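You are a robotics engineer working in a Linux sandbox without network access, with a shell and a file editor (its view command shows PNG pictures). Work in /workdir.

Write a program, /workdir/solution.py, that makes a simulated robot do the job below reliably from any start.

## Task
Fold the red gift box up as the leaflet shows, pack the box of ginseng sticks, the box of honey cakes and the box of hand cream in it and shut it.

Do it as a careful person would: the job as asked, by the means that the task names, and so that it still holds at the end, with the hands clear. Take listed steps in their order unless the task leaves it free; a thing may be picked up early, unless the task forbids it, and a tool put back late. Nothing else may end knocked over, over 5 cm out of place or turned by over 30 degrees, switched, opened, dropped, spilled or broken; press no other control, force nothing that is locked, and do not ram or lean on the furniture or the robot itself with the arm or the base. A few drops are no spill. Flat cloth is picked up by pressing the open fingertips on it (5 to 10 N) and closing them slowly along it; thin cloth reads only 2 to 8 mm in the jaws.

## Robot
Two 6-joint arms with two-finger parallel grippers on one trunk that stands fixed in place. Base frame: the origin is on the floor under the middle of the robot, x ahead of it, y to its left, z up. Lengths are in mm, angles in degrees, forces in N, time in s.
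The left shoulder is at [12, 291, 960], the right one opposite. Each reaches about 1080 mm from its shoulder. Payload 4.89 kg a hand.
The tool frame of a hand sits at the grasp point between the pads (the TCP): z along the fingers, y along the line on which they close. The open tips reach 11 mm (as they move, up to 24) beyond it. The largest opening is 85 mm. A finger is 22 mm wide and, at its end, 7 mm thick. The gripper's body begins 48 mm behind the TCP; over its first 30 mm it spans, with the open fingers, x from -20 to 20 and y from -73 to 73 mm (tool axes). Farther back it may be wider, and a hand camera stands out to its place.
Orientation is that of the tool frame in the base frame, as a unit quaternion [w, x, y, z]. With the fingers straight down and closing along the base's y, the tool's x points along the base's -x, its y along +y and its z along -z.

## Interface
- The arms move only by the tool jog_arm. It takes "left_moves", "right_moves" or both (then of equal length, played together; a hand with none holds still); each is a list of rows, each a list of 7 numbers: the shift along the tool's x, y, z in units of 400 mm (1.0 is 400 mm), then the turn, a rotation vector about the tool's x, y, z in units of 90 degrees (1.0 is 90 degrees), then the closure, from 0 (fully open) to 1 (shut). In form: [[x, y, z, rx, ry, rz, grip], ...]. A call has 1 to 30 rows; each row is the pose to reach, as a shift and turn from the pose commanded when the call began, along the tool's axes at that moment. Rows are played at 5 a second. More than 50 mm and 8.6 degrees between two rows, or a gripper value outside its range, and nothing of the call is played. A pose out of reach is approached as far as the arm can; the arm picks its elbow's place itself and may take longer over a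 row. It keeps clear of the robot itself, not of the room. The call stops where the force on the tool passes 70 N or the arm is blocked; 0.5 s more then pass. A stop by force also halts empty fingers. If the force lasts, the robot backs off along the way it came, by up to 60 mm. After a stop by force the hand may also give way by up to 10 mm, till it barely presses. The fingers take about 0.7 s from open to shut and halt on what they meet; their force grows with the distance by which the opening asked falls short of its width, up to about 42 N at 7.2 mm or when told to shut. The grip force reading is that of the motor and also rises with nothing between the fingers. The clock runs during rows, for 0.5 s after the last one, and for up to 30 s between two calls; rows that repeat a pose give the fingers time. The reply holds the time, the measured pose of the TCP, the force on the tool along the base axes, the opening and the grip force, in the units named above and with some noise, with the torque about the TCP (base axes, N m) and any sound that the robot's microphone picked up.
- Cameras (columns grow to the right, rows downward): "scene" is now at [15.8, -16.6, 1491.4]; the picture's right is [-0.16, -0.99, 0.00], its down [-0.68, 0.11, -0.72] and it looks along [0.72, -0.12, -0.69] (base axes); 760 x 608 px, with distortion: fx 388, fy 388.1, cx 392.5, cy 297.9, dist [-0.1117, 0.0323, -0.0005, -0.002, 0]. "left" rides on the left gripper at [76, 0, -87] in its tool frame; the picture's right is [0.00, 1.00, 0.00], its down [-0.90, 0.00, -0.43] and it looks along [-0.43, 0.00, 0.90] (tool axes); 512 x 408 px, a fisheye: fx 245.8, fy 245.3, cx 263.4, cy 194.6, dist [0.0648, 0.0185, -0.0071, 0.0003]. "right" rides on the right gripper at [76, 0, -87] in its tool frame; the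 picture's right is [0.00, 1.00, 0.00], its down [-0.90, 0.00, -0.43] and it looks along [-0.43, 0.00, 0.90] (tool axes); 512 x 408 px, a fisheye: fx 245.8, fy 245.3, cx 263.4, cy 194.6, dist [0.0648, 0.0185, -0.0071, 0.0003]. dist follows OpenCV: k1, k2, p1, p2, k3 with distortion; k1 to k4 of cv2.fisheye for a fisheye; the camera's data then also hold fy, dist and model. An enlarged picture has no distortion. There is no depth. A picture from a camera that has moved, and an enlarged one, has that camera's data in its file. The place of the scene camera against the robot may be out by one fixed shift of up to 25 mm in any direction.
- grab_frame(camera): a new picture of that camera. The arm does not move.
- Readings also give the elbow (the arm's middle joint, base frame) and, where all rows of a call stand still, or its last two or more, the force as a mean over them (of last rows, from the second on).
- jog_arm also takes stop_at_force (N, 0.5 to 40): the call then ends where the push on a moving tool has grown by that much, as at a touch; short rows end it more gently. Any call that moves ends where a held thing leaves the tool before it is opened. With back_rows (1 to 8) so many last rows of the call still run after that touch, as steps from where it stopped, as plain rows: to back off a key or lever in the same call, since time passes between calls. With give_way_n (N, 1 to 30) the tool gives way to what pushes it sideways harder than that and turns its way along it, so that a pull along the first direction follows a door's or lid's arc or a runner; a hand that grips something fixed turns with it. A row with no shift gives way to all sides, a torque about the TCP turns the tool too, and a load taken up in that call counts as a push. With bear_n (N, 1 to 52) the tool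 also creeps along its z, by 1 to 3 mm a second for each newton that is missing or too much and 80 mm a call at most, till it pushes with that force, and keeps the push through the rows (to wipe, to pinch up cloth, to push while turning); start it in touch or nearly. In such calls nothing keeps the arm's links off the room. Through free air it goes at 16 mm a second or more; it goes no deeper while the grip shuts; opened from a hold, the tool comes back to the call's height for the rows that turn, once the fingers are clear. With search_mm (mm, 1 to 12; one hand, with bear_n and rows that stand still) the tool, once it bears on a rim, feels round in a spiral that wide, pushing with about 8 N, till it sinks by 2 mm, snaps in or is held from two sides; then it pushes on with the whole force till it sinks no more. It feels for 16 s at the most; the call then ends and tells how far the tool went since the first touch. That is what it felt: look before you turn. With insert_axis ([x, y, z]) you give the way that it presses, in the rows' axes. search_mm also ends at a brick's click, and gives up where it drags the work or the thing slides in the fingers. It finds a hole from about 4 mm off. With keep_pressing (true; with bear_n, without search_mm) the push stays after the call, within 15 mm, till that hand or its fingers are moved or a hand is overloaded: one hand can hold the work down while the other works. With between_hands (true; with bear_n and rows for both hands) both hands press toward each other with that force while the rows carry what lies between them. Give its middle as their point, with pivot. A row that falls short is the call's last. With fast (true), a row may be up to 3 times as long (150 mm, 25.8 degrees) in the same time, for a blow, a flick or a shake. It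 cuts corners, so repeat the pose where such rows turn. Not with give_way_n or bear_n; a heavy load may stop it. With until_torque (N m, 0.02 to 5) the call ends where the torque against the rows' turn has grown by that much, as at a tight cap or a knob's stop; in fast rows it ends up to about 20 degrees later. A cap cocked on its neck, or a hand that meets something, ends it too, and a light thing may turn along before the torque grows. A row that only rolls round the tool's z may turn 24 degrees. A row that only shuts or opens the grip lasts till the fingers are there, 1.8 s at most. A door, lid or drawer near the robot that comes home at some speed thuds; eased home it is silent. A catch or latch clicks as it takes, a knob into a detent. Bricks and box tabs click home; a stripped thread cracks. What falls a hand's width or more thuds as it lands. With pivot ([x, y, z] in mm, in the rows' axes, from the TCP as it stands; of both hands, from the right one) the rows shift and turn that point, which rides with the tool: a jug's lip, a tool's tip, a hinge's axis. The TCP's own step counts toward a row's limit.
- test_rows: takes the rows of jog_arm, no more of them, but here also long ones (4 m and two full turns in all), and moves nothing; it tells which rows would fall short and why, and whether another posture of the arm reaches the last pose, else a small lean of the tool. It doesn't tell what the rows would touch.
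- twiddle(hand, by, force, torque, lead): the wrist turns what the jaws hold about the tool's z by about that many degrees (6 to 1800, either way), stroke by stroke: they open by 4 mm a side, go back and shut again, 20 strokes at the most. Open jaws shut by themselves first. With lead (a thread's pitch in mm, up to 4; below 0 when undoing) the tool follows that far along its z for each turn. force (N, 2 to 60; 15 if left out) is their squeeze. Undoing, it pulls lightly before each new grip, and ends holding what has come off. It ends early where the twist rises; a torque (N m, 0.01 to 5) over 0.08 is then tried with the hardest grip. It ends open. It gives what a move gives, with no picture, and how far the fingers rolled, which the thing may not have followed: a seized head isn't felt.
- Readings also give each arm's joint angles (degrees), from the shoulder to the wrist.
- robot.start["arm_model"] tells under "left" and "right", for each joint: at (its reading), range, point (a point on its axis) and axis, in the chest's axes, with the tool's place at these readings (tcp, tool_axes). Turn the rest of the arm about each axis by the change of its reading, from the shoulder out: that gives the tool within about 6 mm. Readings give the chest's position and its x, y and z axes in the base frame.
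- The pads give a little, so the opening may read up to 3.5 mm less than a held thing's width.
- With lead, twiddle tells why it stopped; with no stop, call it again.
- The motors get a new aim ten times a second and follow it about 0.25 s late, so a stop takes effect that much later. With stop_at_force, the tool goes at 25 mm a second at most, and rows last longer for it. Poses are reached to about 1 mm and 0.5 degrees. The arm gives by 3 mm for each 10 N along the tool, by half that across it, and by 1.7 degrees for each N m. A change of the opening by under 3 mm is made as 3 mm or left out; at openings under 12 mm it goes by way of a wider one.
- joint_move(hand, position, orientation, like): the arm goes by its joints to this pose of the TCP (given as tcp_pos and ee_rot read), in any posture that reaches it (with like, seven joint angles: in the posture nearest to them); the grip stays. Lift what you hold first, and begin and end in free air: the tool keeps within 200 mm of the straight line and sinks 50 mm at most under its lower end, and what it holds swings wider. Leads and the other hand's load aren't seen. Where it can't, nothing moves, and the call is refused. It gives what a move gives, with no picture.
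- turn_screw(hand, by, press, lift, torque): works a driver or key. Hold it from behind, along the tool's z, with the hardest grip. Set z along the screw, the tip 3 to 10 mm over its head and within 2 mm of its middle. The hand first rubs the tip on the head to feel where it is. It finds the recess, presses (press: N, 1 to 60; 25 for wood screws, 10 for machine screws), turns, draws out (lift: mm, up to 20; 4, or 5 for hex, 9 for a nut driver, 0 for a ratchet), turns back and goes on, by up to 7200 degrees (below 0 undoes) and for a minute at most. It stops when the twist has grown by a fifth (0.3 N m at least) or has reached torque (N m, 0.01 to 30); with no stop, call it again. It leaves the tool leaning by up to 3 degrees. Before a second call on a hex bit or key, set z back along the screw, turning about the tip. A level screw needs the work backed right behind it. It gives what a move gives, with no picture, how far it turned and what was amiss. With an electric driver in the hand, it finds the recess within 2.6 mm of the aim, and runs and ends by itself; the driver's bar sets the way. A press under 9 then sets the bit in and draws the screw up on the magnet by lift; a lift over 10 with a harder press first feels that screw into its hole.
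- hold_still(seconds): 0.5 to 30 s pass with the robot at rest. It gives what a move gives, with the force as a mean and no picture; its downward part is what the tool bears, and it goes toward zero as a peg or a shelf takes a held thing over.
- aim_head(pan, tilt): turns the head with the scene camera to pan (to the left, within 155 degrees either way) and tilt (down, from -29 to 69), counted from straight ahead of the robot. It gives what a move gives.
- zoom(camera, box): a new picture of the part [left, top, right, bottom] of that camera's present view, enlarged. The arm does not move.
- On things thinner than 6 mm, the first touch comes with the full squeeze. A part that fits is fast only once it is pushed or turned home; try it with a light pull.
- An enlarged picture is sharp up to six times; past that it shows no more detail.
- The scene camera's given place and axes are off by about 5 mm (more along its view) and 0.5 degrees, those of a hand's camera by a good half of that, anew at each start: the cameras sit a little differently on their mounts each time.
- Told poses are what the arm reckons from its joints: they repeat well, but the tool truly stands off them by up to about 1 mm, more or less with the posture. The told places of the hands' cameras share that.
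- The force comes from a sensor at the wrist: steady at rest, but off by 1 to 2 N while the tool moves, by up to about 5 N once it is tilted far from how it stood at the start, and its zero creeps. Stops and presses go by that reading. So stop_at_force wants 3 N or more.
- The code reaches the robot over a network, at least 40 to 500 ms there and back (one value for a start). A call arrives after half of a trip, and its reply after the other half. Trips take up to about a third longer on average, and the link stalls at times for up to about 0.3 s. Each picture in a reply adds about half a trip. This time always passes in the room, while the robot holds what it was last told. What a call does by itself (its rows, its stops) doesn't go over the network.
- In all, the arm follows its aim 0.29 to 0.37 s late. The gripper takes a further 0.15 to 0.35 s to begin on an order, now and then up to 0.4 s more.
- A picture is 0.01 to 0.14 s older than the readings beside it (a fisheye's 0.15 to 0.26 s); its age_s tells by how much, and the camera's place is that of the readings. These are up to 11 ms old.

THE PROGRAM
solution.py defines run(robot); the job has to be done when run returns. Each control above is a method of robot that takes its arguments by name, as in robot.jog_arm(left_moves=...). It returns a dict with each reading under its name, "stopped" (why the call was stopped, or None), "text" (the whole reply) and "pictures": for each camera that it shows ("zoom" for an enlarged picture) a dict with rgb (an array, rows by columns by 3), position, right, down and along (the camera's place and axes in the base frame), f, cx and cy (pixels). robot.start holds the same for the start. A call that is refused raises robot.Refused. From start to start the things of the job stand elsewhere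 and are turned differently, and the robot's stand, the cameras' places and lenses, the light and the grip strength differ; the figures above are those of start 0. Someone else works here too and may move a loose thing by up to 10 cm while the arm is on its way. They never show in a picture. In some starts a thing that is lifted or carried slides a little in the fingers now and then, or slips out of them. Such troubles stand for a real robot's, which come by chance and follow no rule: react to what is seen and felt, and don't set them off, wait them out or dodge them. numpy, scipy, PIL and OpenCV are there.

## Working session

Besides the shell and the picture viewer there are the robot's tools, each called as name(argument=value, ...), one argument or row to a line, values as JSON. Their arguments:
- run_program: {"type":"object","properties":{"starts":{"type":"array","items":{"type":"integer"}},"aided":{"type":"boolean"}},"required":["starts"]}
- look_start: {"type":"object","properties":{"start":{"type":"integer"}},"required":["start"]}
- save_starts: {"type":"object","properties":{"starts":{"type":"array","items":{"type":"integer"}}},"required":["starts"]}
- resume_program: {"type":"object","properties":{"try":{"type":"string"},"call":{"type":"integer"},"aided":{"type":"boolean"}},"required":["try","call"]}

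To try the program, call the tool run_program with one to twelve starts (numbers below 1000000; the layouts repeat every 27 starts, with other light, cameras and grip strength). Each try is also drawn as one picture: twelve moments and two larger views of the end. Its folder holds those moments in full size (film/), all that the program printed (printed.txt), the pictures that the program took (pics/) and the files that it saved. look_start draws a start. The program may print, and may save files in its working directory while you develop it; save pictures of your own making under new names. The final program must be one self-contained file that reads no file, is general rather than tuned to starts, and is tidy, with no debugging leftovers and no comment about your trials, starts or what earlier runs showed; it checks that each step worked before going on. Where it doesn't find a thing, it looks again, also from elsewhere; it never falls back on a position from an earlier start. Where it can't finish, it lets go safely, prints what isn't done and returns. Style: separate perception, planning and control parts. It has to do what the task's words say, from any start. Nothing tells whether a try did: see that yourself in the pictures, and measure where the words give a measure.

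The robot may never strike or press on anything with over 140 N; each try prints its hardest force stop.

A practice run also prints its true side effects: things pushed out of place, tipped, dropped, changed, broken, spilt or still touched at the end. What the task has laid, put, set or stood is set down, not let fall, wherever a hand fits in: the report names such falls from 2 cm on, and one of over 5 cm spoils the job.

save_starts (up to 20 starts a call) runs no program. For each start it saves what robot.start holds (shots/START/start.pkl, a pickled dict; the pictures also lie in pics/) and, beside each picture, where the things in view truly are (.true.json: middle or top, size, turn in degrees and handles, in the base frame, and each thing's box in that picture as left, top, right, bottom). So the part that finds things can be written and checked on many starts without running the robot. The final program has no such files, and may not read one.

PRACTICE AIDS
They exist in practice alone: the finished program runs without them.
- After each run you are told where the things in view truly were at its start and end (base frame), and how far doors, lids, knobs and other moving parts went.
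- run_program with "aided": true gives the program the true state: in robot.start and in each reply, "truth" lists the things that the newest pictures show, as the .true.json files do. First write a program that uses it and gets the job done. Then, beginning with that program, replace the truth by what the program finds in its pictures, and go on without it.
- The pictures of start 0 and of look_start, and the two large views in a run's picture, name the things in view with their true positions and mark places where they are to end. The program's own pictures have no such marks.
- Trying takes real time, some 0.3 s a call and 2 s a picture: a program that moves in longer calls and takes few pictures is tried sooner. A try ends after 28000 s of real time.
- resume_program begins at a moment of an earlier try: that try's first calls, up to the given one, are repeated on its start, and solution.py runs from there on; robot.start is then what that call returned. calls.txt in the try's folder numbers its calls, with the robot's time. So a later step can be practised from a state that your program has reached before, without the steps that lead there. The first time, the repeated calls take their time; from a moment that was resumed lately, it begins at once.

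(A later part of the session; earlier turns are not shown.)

View /workdir/runs/039_start11/film.png

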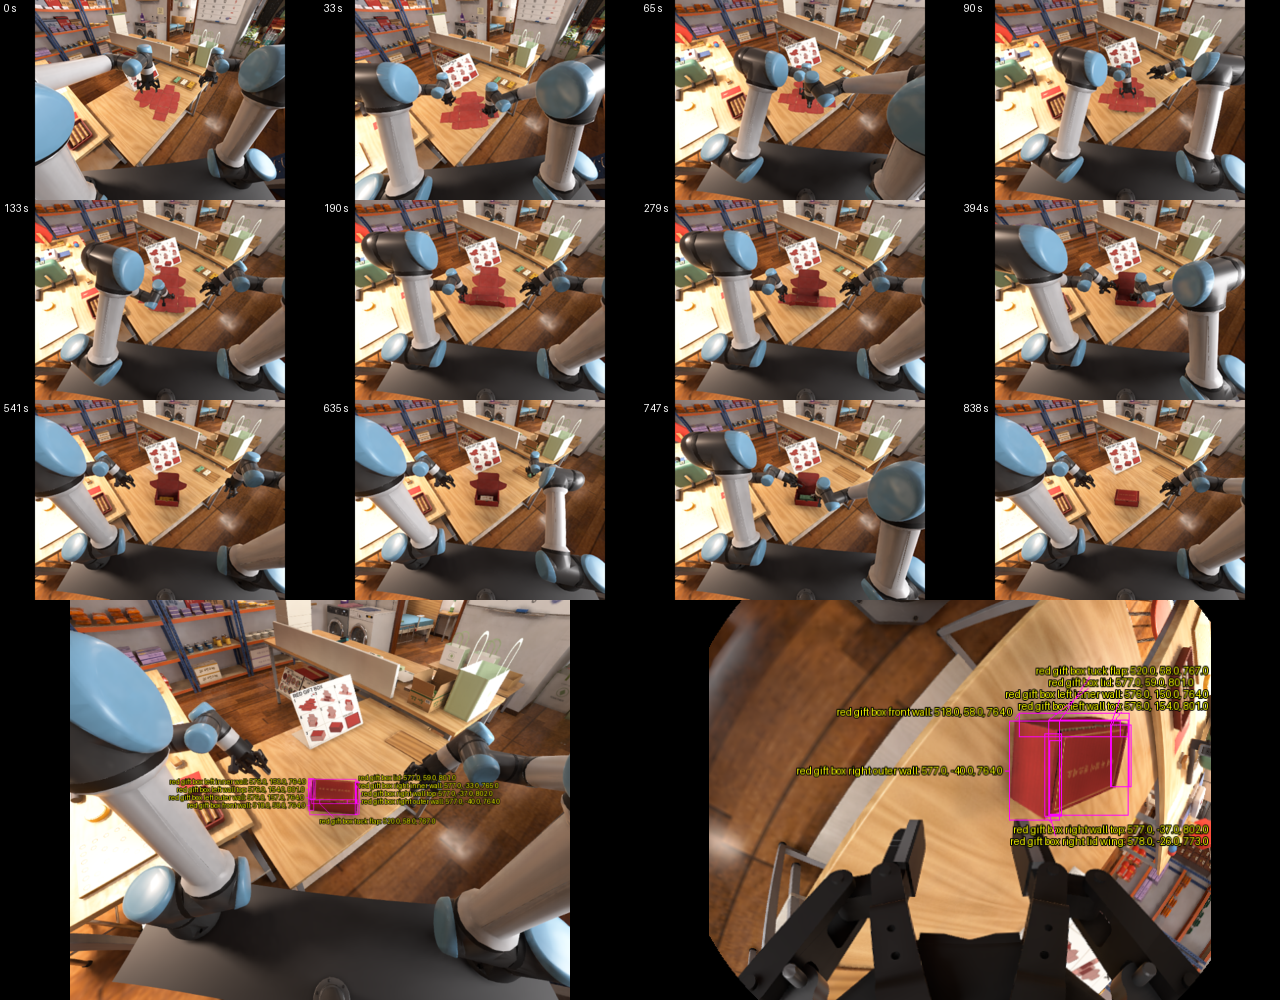

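```bash
cd /workdir; mkdir -p bak; cp -r src bak/src039; sed -n '/STEP 14/,/STEP 17/p' runs/039_start11/log.txt | cut -c1-215
```

```text
== STEP 14 after call 236 t=497.0 real=1059: pack the box of ginseng sticks
#237 lift_off:3 l[-92.4  -4.8  11. ] F[-1.   0.4  1. ] g54 |  
#238 lift_off:4 l[-92.8  -4.7 130. ] F[ 0.   0.  -1.1] g54 |  
#239 watch:1 |  
#240 pack:2 r[425.5 -63.3 199.3] F[-0.1  0.2 -1.1] g60 |  
  LOOK#243 0.3s [579.6  56.9 724.9] -89.2 moved[-0.8 -2.5] sup[(148, 2), (70, 0), (193, 0)]  ERR[ 1.1  0.5 -0.1] y-0.2 lfe-5 ls-5 li+5
  GOOD#244 ginse scene r330 [ 965.4 -431.1  745.9] 138 ERR[ 8.  -2.5] y-0.6
  GOOD#245 ginse scene r160 [ 965.1 -431.3  745.9] 139 ERR[ 7.9 -2.8] y-0.4
#246 pick_up:6 r[436.1 313.1  99. ] F[0.9 0.9 0.6] g76 |  
  GOOD#247 ginse right r200 [ 961.9 -424.6  745.9] 139 ERR[1.1 0.1] y-0.5
#248 pick_up:13 r[456.1 339.9  34.1] F[1.  1.  0.5] g76 |  
#249 pick_up:14 r[456.5 340.1   9.5] F[1.4 1.1 0.5] g76 |  
#250 pick_up:16 r[455.6 339.9   9.9] F[ 1.   0.8 -0.4] g54 |  
#251 carry:2 r[455.5 339.7  24.9] F[ 1.   0.7 -1.3] g54 |  ginse[487.4 374.3  27.1]y48t0 
#252 carry:2 r[435.6 317.9  49.6] F[ 1.   1.4 -1.6] g54 |  ginse[467.1 352.6  52.1]y48t0 
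#253 carry:2 r[289.6 139.3  45.6] F[ 1.3  1.6 -1. ] g54 |  ginse[325.4 169.7  48.1]y40t0 
#254 carry:2 r[244.7  29.6  60.4] F[ 1.   1.8 -1.6] g54 |  ginse[282.7  56.3  63.1]y35t0 
#255 carry:2 r[189.  -10.5 115.7] F[ 0.2  1.6 -0.7] g54 |  ginse[234.9  -2.  119.1]y10t5 
#256 carry:2 r[-17.4 -10.5 115.9] F[ 0.6  1.4 -1.2] g54 |  ginse[ 28.7 -10.  118.1]y0t5 
#257 carry:2 r[-46.3 -11.2 123.3] F[ 0.4  0.7 -0.5] g54 |  ginse[ -1.3 -10.5 112.1]y2t17 
#258 carry:2 r[-46.4  -5.8  62.7] F[ 0.8  0.3 -0.2] g54 |  ginse[-1.2 -4.5 52.1]y1t17 
#259 pack:15 r[-46.5  -3.8  42.6] F[ 0.4 -0.1 -0.7] g54 |  ginse[-1.2 -2.5 32.1]y1t17 
#260 pack:16 r[-46.7  -4.   41.3] F[ 0.3 -0.1  0.1] g60 |  ginse[-6.2 -2.5 11.1]y2t0 
#261 pack:17 r[-45.5 -12.8 141.4] F[-0.2  0.5  0.1] g60 |  
#262 pack:18 r[426.1 -61.2 199. ] F[-0.1  0.   0.1] g60 |  
  INBOX box of ginseng sticks True
== STEP 15 after call 263 t=541.3 real=1133: pack the box of honey cakes
#264 pack:2 r[425.8 -61.1 199. ] F[-0.2  0.4 -0.1] g60 |  
  LOOK#267 0.3s [579.7  56.9 724.9] -89.1 moved[-0.   0.2] sup[(163, 2), (76, 0), (191, 0)]  ERR[ 1.1  0.7 -0.1] y-0.1 lfe-5 ls-5 li+5
  GOOD#268 honey scene r330 [1026.8 -362.5  745.9] 138 ERR[ 8.5 -2.5] y-0.6
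  GOOD#269 honey scene r160 [1026.5 -362.9  745.9] 138 ERR[ 8.5 -3. ] y-0.6
#270 pick_up:6 r[373.1 381.6  99. ] F[0.7 0.5 0.5] g75 |  
  GOOD#271 honey right r200 [1021.7 -356.1  745.9] 138 ERR[ 0.5 -1. ] y-0.7
#272 pick_up:13 r[394.  406.7  34. ] F[0.3 0.6 0.8] g75 |  honey[469.4 414.   12.1]y48t0 
#273 pick_up:14 r[394.3 406.2  19.1] F[ 1.2 -0.4  1.5] g75 |  honey[477.3 409.9  12.1]y48t0 row 6 (right hand): the force on the tool changed by as much as 
!! Could not pack the box of honey cakes: a finger has come down on something
#274 recover_aims:3 r[394.3 406.2  19.1] F[ 1.3 -0.1  1.3] g74 |  
#275 watch:1 r[394.2 406.2  19.1] F[ 1.3 -0.1  1.6] g74 |  
#276 withdraw:6 r[384.3 395.8 149.3] F[0.6 1.3 0.1] g74 |  
#277 watch:1 |  
#278 pack:2 r[426.1 -61.  198.7] F[ 0.3 -0.1  0. ] g61 |  
  LOOK#281 0.3s [579.7  57.  724.9] -89.1 moved[-0.1 -0. ] sup[(161, 3), (74, 0), (192, 0)]  ERR[ 1.   0.7 -0.1] y-0.1 lfe-5 ls-5 li+5
  INBOX box of honey cakes False
  GOOD#283 honey scene r330 [1001.8 -420.9  745.9] 138 ERR[ 8.2 -2. ] y-0.6
  GOOD#284 honey scene r160 [1002.1 -421.4  745.9] 138 ERR[ 8.7 -2.2] y-0.5
#285 pick_up:6 r[431.1 356.9  98.2] F[0.4 1.  0. ] g74 |  
  GOOD#286 honey right r200 [ 997.9 -415.3  745.9] 138 ERR[ 1.5 -0.4] y-0.6
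#287 pick_up:13 r[451.2 382.8  33.6] F[ 0.7 -0.   0.6] g74 |  
#288 pick_up:14 r[451.4 382.6   8.7] F[0.4 0.9 0.4] g74 |  
#289 pick_up:16 r[451.5 382.9   9.6] F[0.  1.2 0.2] g52 |  
#290 carry:2 r[451.5 382.1  24. ] F[ 0.2  0.6 -0.4] g52 |  honey[477.3 410.1  27.1]y47t0 
#291 carry:2 r[431.2 360.   49.8] F[ 0.9  0.7 -0.3] g52 |  honey[457.  388.4  53.1]y47t0 
#292 carry:2 r[289.8 139.7  45.1] F[ 1.   1.2 -0.8] g52 |  honey[318.5 164.5  48.1]y40t0 
#293 carry:2 r[244.6  29.8  59.9] F[ 0.6  1.4 -0.8] g52 |  honey[275.8  52.1  63.1]y35t0 
#294 carry:2 r[189.6 -10.6 115.4] F[ 1.3  0.9 -0.8] g52 |  honey[226.9  -4.2 118.1]y10t5 
#295 carry:2 r[ -9.9 -10.3 114.8] F[ 1.2  1.1 -0.5] g52 |  honey[ 27.8 -10.1 117.1]y0t5 
#296 carry:2 r[-38.8 -11.5 122.2] F[ 0.1  0.6 -1.3] g52 |  honey[ -1.2 -10.7 117.1]y1t13 
#297 carry:2 r[-39.6  -6.   62.7] F[0.7 0.8 0. ] g52 |  honey[-2.1 -5.7 57.1]y1t13 
#298 pack:15 r[-39.5  -3.9  43.5] F[-0.8  0.9  2.6] g52 |  honey[-2.1 -3.7 39.1]y1t11 
#299 pack:16 r[-39.1  -4.1  41.8] F[0.6 0.3 0.8] g58 |  honey[-4.1 -3.6 28.1]y1t0 
#300 pack:17 r[-51.9 -13.  139.6] F[0.6 0.8 0.3] g58 |  
#301 pack:18 r[425.9 -61.1 198.1] F[ 0.4  0.7 -0.4] g58 |  
  INBOX box of honey cakes True
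== STEP 16 after call 302 t=598.8 real=1245: pack the box of hand cream
#303 pack:2 r[425.9 -61.1 198. ] F[ 0.3  0.6 -0.3] g58 |  
  LOOK#306 0.4s [579.7  57.  724.9] -89.1 moved[-0.  0.] sup[(159, 3), (79, 0), (195, 0)]  ERR[ 1.   0.7 -0.1] y-0.1 lfe-5 ls-5 li+5
  GOOD#307 hand  scene r330 [1082.6 -289.   745.9] 138 ERR[ 1.7 -2.5] y-0.6
  GOOD#308 hand  scene r160 [1082.1 -289.1  745.9] 138 ERR[ 1.3 -2.9] y-0.5
#309 pick_up:6 r[299.6 433.1 103. ] F[1.5 1.  0.5] g67 |  
  GOOD#310 hand  right r200 [1084.4 -287.   745.9] 138 ERR[1.7 0.2] y-0.6
#311 pick_up:13 r[322.5 467.4  38.1] F[1.9 1.3 0.6] g67 |  
#312 pick_up:14 r[322.5 467.4  13.4] F[1.5 1.3 0.4] g67 |  
#313 pick_up:16 r[328.6 461.6  13.3] F[ 1.   1.8 -0.4] g42 |  hand [354.6 493.9  13.1]y51t0 
#314 carry:2 r[328.6 461.8  28.3] F[ 1.2  1.4 -1.1] g42 |  hand [354.6 493.9  28.1]y51t0 
#315 carry:2 r[448.3 378.3  28.7] F[ 1.5  1.7 -0.7] g42 |  hand [476.3 408.   29.1]y46t1 
#316 bring_nearer:7 r[448.2 378.1  13.2] F[1.8 1.1 0.7] g42 |  hand [476.3 408.   13.1]y46t1 
#317 bring_nearer:8 r[448.5 378.9  12.6] F[1.8 1.8 1.3] g58 |  
#318 bring_nearer:9 r[426.1 -61.2 198.8] F[0.6 1.1 0.6] g61 |  
  GOOD#319 hand  scene r330 [ 994.4 -415.3  745.9] 137 ERR[-0.3 -2. ] y0.2
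  GOOD#320 hand  scene r160 [ 994.  -415.2  745.9] 137 ERR[-0.6 -2.2] y0.4
#321 pick_up:6 r[420.4 346.1  97.4] F[0.4 0.3 0.1] g64 |  
  GOOD#322 hand  right r200 [ 996.4 -414.8  745.9] 137 ERR[ 0.9 -0.3] y0.2
#323 pick_up:13 r[447.3 377.5  33.7] F[0.3 1.6 0.6] g64 |  
#324 pick_up:14 r[447.3 378.1   7.6] F[0.5 0.9 0.5] g64 |  
#325 pick_up:16 r[447.3 377.5   8.2] F[0.4 1.  0.3] g42 |  
#326 carry:2 r[447.1 377.7  23.5] F[ 0.5  0.5 -0.2] g42 |  hand [477.3 409.   28.1]y46t0 
#327 carry:2 r[426.5 356.3  48.5] F[ 0.   0.8 -0.3] g42 |  hand [456.  387.4  53.1]y46t0 
#328 carry:2 r[289.8 139.5  44.4] F[ 1.   1.5 -0.2] g42 |  hand [322.6 167.4  49.1]y40t0 
#329 carry:2 r[244.7  30.6  59.4] F[1.3 1.1 0.3] g42 |  hand [279.9  56.   64.1]y35t0 
#330 carry:2 r[189.5 -10.7 114.8] F[ 0.8  1.7 -0.3] g42 |  hand [232.   -3.3 120.1]y10t5 
#331 carry:2 r[-14.5 -10.4 114.4] F[ 1.4  1.5 -0.1] g42 |  hand [ 27.8 -10.1 119.1]y0t5 
#332 carry:2 r[-44.  -11.  124.9] F[ 0.5  0.9 -0.3] g42 |  hand [ -1.2 -11.7 129.1]y0t5 
#333 carry:2 r[-44.2  -5.4  64.7] F[ 0.   1.8 -0.2] g42 |  hand [-1.1 -5.7 69.1]y0t5 
#334 pack:15 r[-44.4  -4.2  45.2] F[1.3 1.1 0. ] g42 |  hand [-2.1 -4.7 49.1]y0t5 
#335 pack:16 r[-43.5  -4.1  43.9] F[0.5 1.5 0.7] g49 |  hand [-2.1 -3.7 45.1]y0t0 
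#336 pack:17 r[-71.3 -12.2 139.9] F[ 0.4  1.2 -0.2] g49 |  
#337 pack:18 r[426.6 -61.  198.2] F[0.  0.7 0.4] g60 |  
  INBOX box of hand cream True
== STEP 17 after call 338 t=657.1 real=1361: turn in the right wing
```

```bash
cd /workdir && ls && wc -l src/*.py dev/*.py
```

```text
bak
dev
last.sh
lg.sh
mk.sh
pics
runs
sheet.py
shots
solution.py
src
start0
tmp
   162 src/a_model.py
   412 src/b_see.py
   437 src/c_plan.py
   168 src/d_control.py
   467 src/e_job.py
    19 dev/cam.py
    53 dev/chk.py
    63 dev/dry.py
    17 dev/e1.py
    21 dev/e2.py
    30 dev/e3.py
     2 dev/e4.py
    19 dev/e5.py
     5 dev/e6.py
     9 dev/e7.py
     5 dev/e8.py
     4 dev/e9.py
   128 dev/hook.py
    22 dev/kin.py
   426 dev/lib0.py
    28 dev/replay.py
  2497 total
```

```bash
cd /workdir && cat src/e_job.py
```

```text
# ======================================================================================
# The job
# ======================================================================================

TRIES = 4


class Job:
    def __init__(self, robot):
        self.home = Box(WORKPLACE + ROUGH_TABLE_HEIGHT * Z, WORKPLACE_YAW)
        self.eyes, self.arms = Eyes(robot), Arms(robot, self.home)
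        self.models = {hand: Arm(robot.start["arm_model"][name], robot.start["chest position"])
                       for hand, name in SIDE.items()}
        self.held = None        # the hold that keeps the box still
        self.vacated = None     # where the last good was taken from
        self.failures = 0       # of the present step

    @property
    def box(self):
        return self.arms.frame

    @box.setter
    def box(self, box):
        self.arms.frame = box

    def steps(self):
        steps = [("slide the blank to the workplace", self.place_blank), ("crease the front wall", self.crease_front),
                 ("raise the lid end", self.raise_back), ("fold up the front wall", self.fold_front),
                 ("fold up the back wall", self.fold_back)]
        steps += [(f"turn in the {SIDE[side]} {WALL[wall]} ear", partial(self.fold_ear, side, wall))
                  for side in (RIGHT, LEFT) for wall in WALL]
        steps += [("set the front and back walls upright", self.square_walls)]
        for side, name in SIDE.items():
            steps += [(f"raise the {name} outer wall", partial(self.lift_side, side)),
                      (f"lock the {name} inner wall", partial(self.tuck_side, side))]
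        steps += [(f"pack the {good.name}", partial(self.pack, good)) for good in GOODS]
        steps += [(f"turn in the {SIDE[side]} wing", partial(self.fold_wing, side)) for side in (RIGHT, LEFT)]
        return steps + [("crease the flap", self.crease_flap), ("shut the lid", self.shut_lid)]

    def attempt(self, name, step):
        for self.failures in range(TRIES):
            try:
                step()
                return True
            except Mishap as mishap:
                print(f"Could not {name}: {mishap}")
                self.stand_clear()
        return False

    # --- Looking, holding and letting go.

    def look(self):
        self.box = self.eyes.track(self.box, {})

    def confirm(self, name, usual, least, low=0.0):
        """Measures the fold that has just been made."""
        self.box = self.eyes.track(self.box.folded({name: usual}), {name: (low, usual + 10)})
        if self.box.folds[name] < least:
            raise Mishap(f"the {name} panel is folded by only {self.box.folds[name]:.0f} degrees")

    def at_home(self, pose):
        return pose.in_base(self.home).in_frame(self.box)

    def is_home(self):
        return np.linalg.norm((self.box.origin - self.home.origin)[:2]) < 18 and abs(self.box.yaw - self.home.yaw) < 5

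    def watch(self, hand, *way):
        self.arms.go(hand, *way, self.at_home(watch_pose(hand)))

    def hold(self, hold):
        """Changes to this hold. Returns whether the box may have shifted."""
        if self.held is hold:
            return False
        if self.held and self.held.hand == hold.hand:
            self.lift_off(hold.clearance)
            self.arms.go(hold.hand, hold.pose.level(hold.clearance))
        else:
            self.let_go()
            self.come_over(hold.hand, hold.pose.level(130))
        self.held = hold
        self.arms.press(hold.hand, hold.pose, hold.force)
        return True

    def pinch(self, pinch):
        if self.held is pinch:
            return
        self.let_go()
        hand, pose = pinch
        self.arms.go(hand, pose.moved(hand * 60, -50, 90))
        self.come_over(hand, pose.backed(58))
        self.held = pinch
        if not self.arms.go(hand, pose.backed(23), pose, limit=8):
            raise Mishap("a finger has met the side wall")
        self.arms.set_gap(hand, 0)
        self.arms.go(hand, pose.opened(0).moved(z=-3), step=2)
        if not 5 < self.arms.gap(hand) < 15:
            raise Mishap("the side wall isn't between the fingers")
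        self.look()

    def come_over(self, hand, pose):
        """Brings the hand to a pose over the box, and makes sure that the box is still there."""
        for _ in range(3):
            self.arms.go(hand, pose)
            self.look()
            if np.linalg.norm(self.arms.pose(hand).tip - pose.tip) < 1.5:
                return
        self.arms.go(hand, pose)

    def lift_off(self, height):
        hand, pose = self.held.hand, self.arms.pose(self.held.hand)
        self.held = None
        self.arms.go(hand, pose.moved(z=14), step=5)
        self.arms.go(hand, pose.level(height))

    def let_go(self):
        held = self.held
        if isinstance(held, Pinch):
            self.held = None
            self.arms.set_gap(held.hand, held.pose.gap)
            self.arms.go(held.hand, held.pose.backed(58), held.pose.moved(held.hand * 140, -50, 90), step=25)
        elif held:
            self.lift_off(130)
        if held:
            self.watch(held.hand)

    def stand_clear(self):
        """Takes both hands away from the work, whatever state they are in."""
        def withdraw(hand):
            if self.arms.gap(hand) > self.arms.pose(hand).gap + 2:
                self.arms.set_gap(hand, min(self.arms.gap(hand) + 20, FULL_GAP))
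            pose = self.arms.pose(hand)
            if np.linalg.norm(pose.tip - self.at_home(watch_pose(hand)).tip) > 20:
                pose = pose.backed(50)
                self.arms.go(hand, pose, pose.level(max(pose.tip[2], 150)), step=15)

        free = [hand for hand in SIDE if not self.held or hand != self.held.hand]
        for action in [partial(move, hand) for hand in free for move in (withdraw, self.watch)] + [self.let_go]:
            for _ in range(2):
                try:
                    action()
                    break
                except Mishap as mishap:
                    print(f"While taking the hands away: {mishap}")

    # --- The flat blank.

    def place_blank(self):
        seen, view = self.eyes.find_blank(self.home.origin + 100 * X)
        self.box = seen
        self.arms.go_together({hand: [overview_pose(hand)] for hand in SIDE})
        self.look()
        self.slide(self.choose_diagonal(view, seen))
        self.eyes.aim(self.box.to_base(vec(0, 60, 0)))
        self.arms.go_together({hand: [calibration_pose(hand)] for hand in SIDE})
        self.look()
        views = self.eyes.box_views(self.box)[:2]
        if not self.is_home():
            raise Mishap("the blank has not come along")
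        self.arms.go_together({hand: [self.at_home(watch_pose(hand))] for hand in SIDE})
        flat = Box(self.box.origin * (1, 1, 0) + self.home.origin * Z, self.box.yaw)
        self.box = self.eyes.calibrate(flat, views + self.eyes.box_views(flat)[:2])

    def choose_diagonal(self, view, seen):
        """The pair of corners that both arms reach and that has most table round it."""
        def merit(diagonal):
            poses = {hand: cage_pose(hand, diagonal, 50, 12) for hand in SIDE}
            return (all(self.models[hand].reaches(pose.in_base(self.box)) for hand, pose in poses.items()),
                    min(table_share(view, seen.origin, [pose.level(0).in_base(seen).tip for pose in poses.values()])))

        return sorted((FRONT, BACK), key=merit, reverse=True)[self.failures // 2]

    def slide(self, diagonal):
        """The fingers skim the table; pressed on it, they would chatter."""
        arms = self.arms

        def cage(height, slack):
            return {hand: [cage_pose(hand, diagonal, height, slack)] for hand in SIDE}

        for _ in range(3):
            arms.go_together(cage(45, 12))
            before = self.box
            self.look()
            if np.linalg.norm(self.box.origin - before.origin) < 6:
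                break
        touch = arms.land({hand: way[0] for hand, way in cage(0, 12).items()}, 2.5)[0]
        table = self.box.origin[2] + np.mean([arms.tip(hand)[2] for hand in SIDE])
        self.home = replace(self.home, origin=WORKPLACE + table * Z)
        skim = {hand: cage_pose(hand, diagonal, touch[hand] + 0.2) for hand in SIDE}
        arms.go_together({hand: [pose] for hand, pose in skim.items()}, step=4)
        arms.go_together({hand: [pose.in_base(place).in_frame(self.box) for place in slide_way(self.box)]
                          for hand, pose in skim.items()})
        self.box = self.home
        arms.go_together(cage(1, 6))
        arms.go_together(cage(60, 6))

    # --- Front and back walls.

    def crease_front(self):
        if not self.is_home():
            self.place_blank()
        self.hold(HOLD_FOR_CREASE)
        if not self.is_home():
            raise Mishap("the blank has been moved")
        self.look()
        squeeze = self.arms.bear_on_edge(RIGHT, front_edge_pose, 14 + self.failures, -Y)
        edge, off = partial(front_edge_pose, squeeze=squeeze), front_edge_pose(18, -10)
        self.arms.go(RIGHT, *arc(edge, 0, 42, 3), edge(42), edge(42))
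        self.watch(RIGHT, *arc(edge, 42, 21, 3), front_edge_pose(18, 0), off, off.moved(z=60), off.moved(x=150, z=110))
        self.confirm("front", 16, 10)

    def raise_back(self):
        """Pressing the creased front wall flat tips the lid's end up, so that a finger gets under it."""
        lies_flat = self.box.folds["back"] < 12
        if lies_flat and self.failures:
            self.crease_front()
        start = 2.5 if lies_flat else self.box.folds["back"] - 8
        under = under_wing_pose(start)
        self.arms.go(RIGHT, under.moved(x=57 if lies_flat else 90, z=100))
        self.hold(HOLD_TO_TIP if lies_flat else HOLD_FOR_LID)
        self.arms.go(RIGHT, self.arms.pose(RIGHT).moved(z=-100), under.moved(x=4), step=15)
        self.hold(HOLD_FOR_LID)
        self.arms.go(RIGHT, *arc(under_wing_pose, start, max(start, 20), 1.1), *arc(under_wing_pose, 20, 102, 5.2))
        self.arms.wait(5)
        self.watch(RIGHT, *arc(under_wing_pose, 102, 42, 6), under_wing_pose(42).moved(x=90, z=20))
        self.box = self.box.folded({"front": 11})
        self.confirm("back", 47, 36)

    def fold_front(self):
        self.hold(HOLD_FOR_FRONT)
        self.look()
        start = max(8, self.box.folds["front"] - 12)
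        under, off = front_push_pose(start), front_release_pose(78)
        before = under.moved(18, -24)
        self.arms.go(RIGHT, before.moved(x=60, z=120), before.moved(z=20), before, under, step=30)
        self.arms.go(RIGHT, *arc(front_push_pose, start, 96, 5), *arc(front_push_pose, 96, 155, 3.3))
        self.arms.wait(8)
        self.watch(RIGHT, *arc(front_release_pose, 155, 78, 6.5), off.moved(25, -32, 55), off.moved(x=150, z=90))
        self.box = self.box.folded({"left front ear": -21, "right front ear": -21})
        self.confirm("front", 88, 74)

    def fold_back(self):
        self.hold(HOLD_FOR_BACK)
        self.look()
        start = min(self.box.folds["back"] - 10, 65)
        behind = back_push_pose(start)
        self.arms.go(RIGHT, Pose(vec(280, 100, 130), upright(-60, 45, 10), 0.0), behind.moved(x=70, z=25), behind)
        self.arms.go(RIGHT, *arc(back_push_pose, start, 100, 5.4), *arc(back_push_pose, 100, 136, 3))
        self.arms.go(RIGHT, *arc(back_push_pose, 136, 157, 1.8))
        self.arms.wait(8)
        self.watch(RIGHT, *arc(back_push_pose, 157, 78, 3.5), back_push_pose(78).moved(x=90, z=30))
        self.box = self.box.folded({"front": 82, "left back ear": -17, "right back ear": -17})
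        self.confirm("back", 88, 74, low=30)

    def fold_ear(self, side, wall):
        if self.hold(HOLD_FOR_BACK if side == RIGHT else HOLD_ASTRIDE[RIGHT]):
            self.look()
        push = partial(ear_push_pose, side, wall)
        outside, off = push(-10).moved(y=wall * 35), push(76)
        self.arms.go(side, outside.moved(x=side * 70, z=70), outside.moved(x=side * 30, z=20), outside)
        self.arms.go(side, *arc(push, -20, 90, 7.4), *arc(push, 90, 154, 4.3))
        self.arms.wait(6)
        self.watch(side, *arc(push, 154, 76, 6.5), off.moved(x=side * 40, z=20), off.moved(x=side * 90, z=70))
        self.box = self.box.folded({WALL[wall]: 81})
        self.confirm(f"{SIDE[side]} {WALL[wall]} ear", 87, 65, low=-30)

    def square_walls(self):
        """Pushing the ears leaves the walls leaning out, where the ears would be in the side wall's way."""
        if self.hold(HOLD_ASTRIDE[RIGHT]):
            self.look()
        for wall in (BACK, FRONT):
            push = partial(wall_push_pose, LEFT, wall)
            self.arms.go(LEFT, push(68).moved(x=-90, z=30), push(68), *arc(push, 68, 95, 3.4), push(95), push(95))
            self.arms.go(LEFT, *arc(push, 95, 75, 4), push(75).moved(x=-90, z=30))
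        self.watch(LEFT)
        self.box = self.box.folded({"back": 89})
        self.confirm("front", 89, 83, low=70)

    # --- Side walls.

    def lift_side(self, side):
        if self.hold(HOLD_ASTRIDE[-side]):
            self.look()
        squeeze = self.arms.bear_on_edge(side, partial(side_edge_pose, side), 8 + 2 * self.failures, side * X)
        lift = partial(side_lift_pose, side)
        self.arms.go(side, *arc(partial(side_edge_pose, side, squeeze=squeeze), 0, 45, 3))
        self.arms.go(side, lift(20), step=5)
        self.arms.go(side, *arc(lift, 20, 100, 5), lift(100), lift(100))
        self.watch(side, *arc(lift, 100, 36, 8), lift(36).moved(x=side * 45, z=45))
        self.box = self.box.folded({f"{SIDE[side]} inner": 5})
        self.confirm(f"{SIDE[side]} outer", 42, 25)

    def tuck_side(self, side):
        arms = self.arms
        outer, strip, inner = (f"{SIDE[side]} {part}" for part in ("outer", "strip", "inner"))
        if self.hold(HOLD_ASTRIDE[-side]):
            self.look()
        if self.failures:
            sprung = self.box.folded({outer: 45, strip: 45, inner: 45})
            self.box = self.eyes.track(sprung, {inner: (-45, 135), outer: (20, 95)})
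        clicks, stood = arms.clicks, self.box.folds[outer] > 80
        if not stood:
            self.bend_inner_wall(side, self.box.folds[outer], self.box.folds[strip] + self.box.folds[inner])
            self.squeeze_side(side)
        self.box = self.box.folded({outer: 90, strip: 90, inner: 90})
        arms.go(side, side_seat_pose(side, 120, 40).moved(y=-10))
        arms.set_gap(side, 0)
        arms.go(side, side_seat_pose(side, 84, 0))
        arms.go(side, side_seat_pose(side, 67, 0), step=1.5)
        self.watch(side, side_seat_pose(side, 130, 0).moved(y=-10))
        if arms.clicks == clicks and not stood:
            raise Mishap("the tabs have not clicked")
        self.confirm(outer, 90, 83, low=30)

    def bend_inner_wall(self, side, outer, bend):
        arms, tuck = self.arms, partial(side_tuck_pose, side)
        if bend < 70:
            lift, bend = partial(side_raise_pose, side, max(bend - 10, 0)), max(bend + 7, 30)
            arms.go(side, lift(outer - 4).moved(x=side * 50, z=20), lift(outer - 4), *arc(lift, outer - 4, 97, 5))
        else:
            lift, bend = partial(side_catch_pose, side), 84
            arms.go(side, lift(outer - 6).backed(70), lift(outer - 6), *arc(lift, outer - 6, 90, 5))
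        arms.go(side, tuck(bend), *arc(tuck, bend, 90, 6))
        arms.go(side, *arc(tuck, 90, 180, 3))

    def squeeze_side(self, side):
        """The tabs may wedge on the floor short of their slots; rocking the hand lifts them along."""
        for lean in (0, 9, 13, 16):
            self.arms.go(side, *[side_seat_pose(side, 24, 0, lean)] * 3, *[side_seat_pose(side, 24, 0)] * 2)
            if self.arms.gap(side) < 12:
                break
        self.arms.set_gap(side, 40)

    # --- The goods.

    def pack(self, good):
        self.let_go()
        self.arms.go(RIGHT, self.at_home(ASIDE))
        self.look()
        layer = GOODS.index(good)
        if self.failures and self.lies_in_box(good, layer):
            return
        grasp, spot = self.pick_up(good)
        if grasp.skew:
            self.bring_nearer(grasp)
            grasp, spot = self.pick_up(good)
        self.vacated = spot
        release = release_pose(grasp, layer)
        self.carry(grasp, grasp.pose(1).moved(*(40 * Z - 30 * direction(grasp.heading))), *carry_way(grasp, release))
        self.carry(grasp, release.moved(0, -1.7, 20), step=15)
        self.arms.go(RIGHT, release, step=5, limit=5)
        self.arms.set_gap(RIGHT, good.width + 6)
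        self.arms.go(RIGHT, self.arms.pose(RIGHT).backed(100), step=20)
        self.arms.go(RIGHT, self.at_home(ASIDE))
        if not self.lies_in_box(good, layer):
            raise Mishap("it isn't seen in the box")

    def lies_in_box(self, good, layer):
        return self.eyes.sees_in_box(good, self.box, CARD + (layer + 1) * GOOD_HEIGHT)

    def pick_up(self, good):
        """Finds the good from the head, then again from over it, and lifts it a little."""
        arms = self.arms
        spot = self.search_good(good)
        for _ in range(4):
            grasp = plan_grasp(self.models[RIGHT], self.box, good, spot)
            arms.go(RIGHT, grasp.hover())
            expected, spot = spot, self.eyes.spot_from_hand(RIGHT, good, spot.middle)
            if spot is None:
                raise Mishap("it isn't under the hand")
            if np.linalg.norm(spot.middle - expected.middle) < 12:
                break
        grasp = plan_grasp(self.models[RIGHT], self.box, good, spot)
        arms.go(RIGHT, grasp.pose().moved(z=25))
        if not arms.go(RIGHT, grasp.pose(), step=5, limit=6) and arms.tip(RIGHT)[2] > grasp.pose().tip[2] + 5:
            raise Mishap("a finger has come down on something")
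        arms.go(RIGHT, *arc(grasp.pose, 0, 1, 0.12 if grasp.skew else 1), *[grasp.pose(1)] * 3)
        self.carry(grasp, grasp.pose(1).moved(z=15), step=8)
        return grasp, spot

    def search_good(self, good):
        top = self.home.origin + (TRAY_FLOOR + GOOD_HEIGHT) * Z
        for shift in GOODS_SEARCH:
            spot = self.eyes.spot_from_head(good, top + shift, 330)
            if spot:
                return spot
        for shift in GOODS_SEARCH:
            self.arms.go(RIGHT, self.at_home(survey_pose(self.home.from_base(top + shift))))
            spot = self.eyes.spot_from_hand(RIGHT, good, top + shift)
            if spot:
                return spot
        raise Mishap("it is nowhere to be seen")

    def carry(self, grasp, *poses, **options):
        for pose in poses:
            self.arms.go(RIGHT, pose, **options)
            if abs(self.arms.gap(RIGHT) - grasp.good.width + 1) > 4:
                self.arms.set_gap(RIGHT, grasp.good.width + 10)
                raise Mishap("it isn't in the fingers")

    def bring_nearer(self, grasp):
        """Sets a good that was out of square reach down where the one before it lay."""
        if self.vacated is None:
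            raise Mishap("there is no free place within reach")
        target = square_grasp(self.box, grasp.good, self.vacated, grasp.pitch)
        down = target.pose(1).level(grasp.pose(1).tip[2])
        self.carry(grasp, down.moved(z=15), step=15)
        self.arms.go(RIGHT, down, step=3, limit=5)
        self.arms.set_gap(RIGHT, grasp.good.width + 16)
        self.arms.go(RIGHT, self.arms.pose(RIGHT).moved(z=40), self.at_home(ASIDE))

    # --- The lid.

    def fold_wing(self, side):
        if side == RIGHT:
            self.watch(RIGHT)
        self.pinch(PINCH[-side])
        push = partial(wing_push_pose, side)
        turned = Pose(vec(side * 260, -20, 170), upright(outward_of(side), 45, outward_of(side)), 56.0)
        self.arms.go(side, turned, push(-22).moved(x=side * 70, z=30), push(-22))
        self.arms.go(side, *arc(push, -22, 90, 5.6), *arc(push, 90, 163, 3.7))
        self.arms.wait(6)
        self.watch(side, *arc(push, 163, 84, 5.7), push(84).moved(x=side * 60, z=20))
        self.confirm(f"{SIDE[side]} wing", 96, 85, low=-10)

    def crease_flap(self):
        self.pinch(PINCH[RIGHT])
        start = self.box.folds["flap"] if self.box.folds["flap"] > 10 else 0
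        wide = fork_pose(start).opened(36)
        self.arms.go(LEFT, BESIDE_LID, wide.backed(60), wide)
        self.arms.set_gap(LEFT, 7)
        self.arms.go(LEFT, *arc(fork_pose, start, 30, 2.5), *arc(fork_pose, 30, 84, 4.5))
        self.arms.wait(4)
        self.arms.go(LEFT, *arc(fork_pose, 84, 42, 4.2))
        self.arms.set_gap(LEFT, 36)
        self.watch(LEFT, self.arms.pose(LEFT).backed(55), BESIDE_LID)
        self.confirm("flap", 36, 22)

    def shut_lid(self):
        arms = self.arms
        self.let_go()
        if self.box.folds["lid"] < 20:
            arms.go(LEFT, BESIDE_LID)
            self.come_over(LEFT, flap_push_pose(35).moved(z=30))
            arms.go(LEFT, flap_push_pose(35), *arc(flap_push_pose, 35, 110, 4.7))
            arms.go(LEFT, *arc(straddle_pose, 0, 61, 2.5))
            arms.go(LEFT, *arc(lid_push_pose, 61, 65, 0.5))
        else:
            self.come_over(LEFT, lid_push_pose(65).moved(z=50))
        arms.go(LEFT, *arc(lid_push_pose, 65, 92, 2.2))
        arms.wait(6)
        arms.go(LEFT, lid_push_pose(92).moved(z=20), step=4)
        self.watch(LEFT, lid_push_pose(92).moved(-150, 0, 90))
        arms.wait(3)
        self.box = self.box.folded({"flap": 91, "left wing": 92, "right wing": 92})
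        self.confirm("lid", 89, 84)


def run(robot):
    job = Job(robot)
    steps = job.steps()
    for index, (name, step) in enumerate(steps):
        if not job.attempt(name, step):
            print("Not done: " + "; ".join(name for name, _ in steps[index:]))
            return
    print("The gift box is folded, packed and shut.")
```

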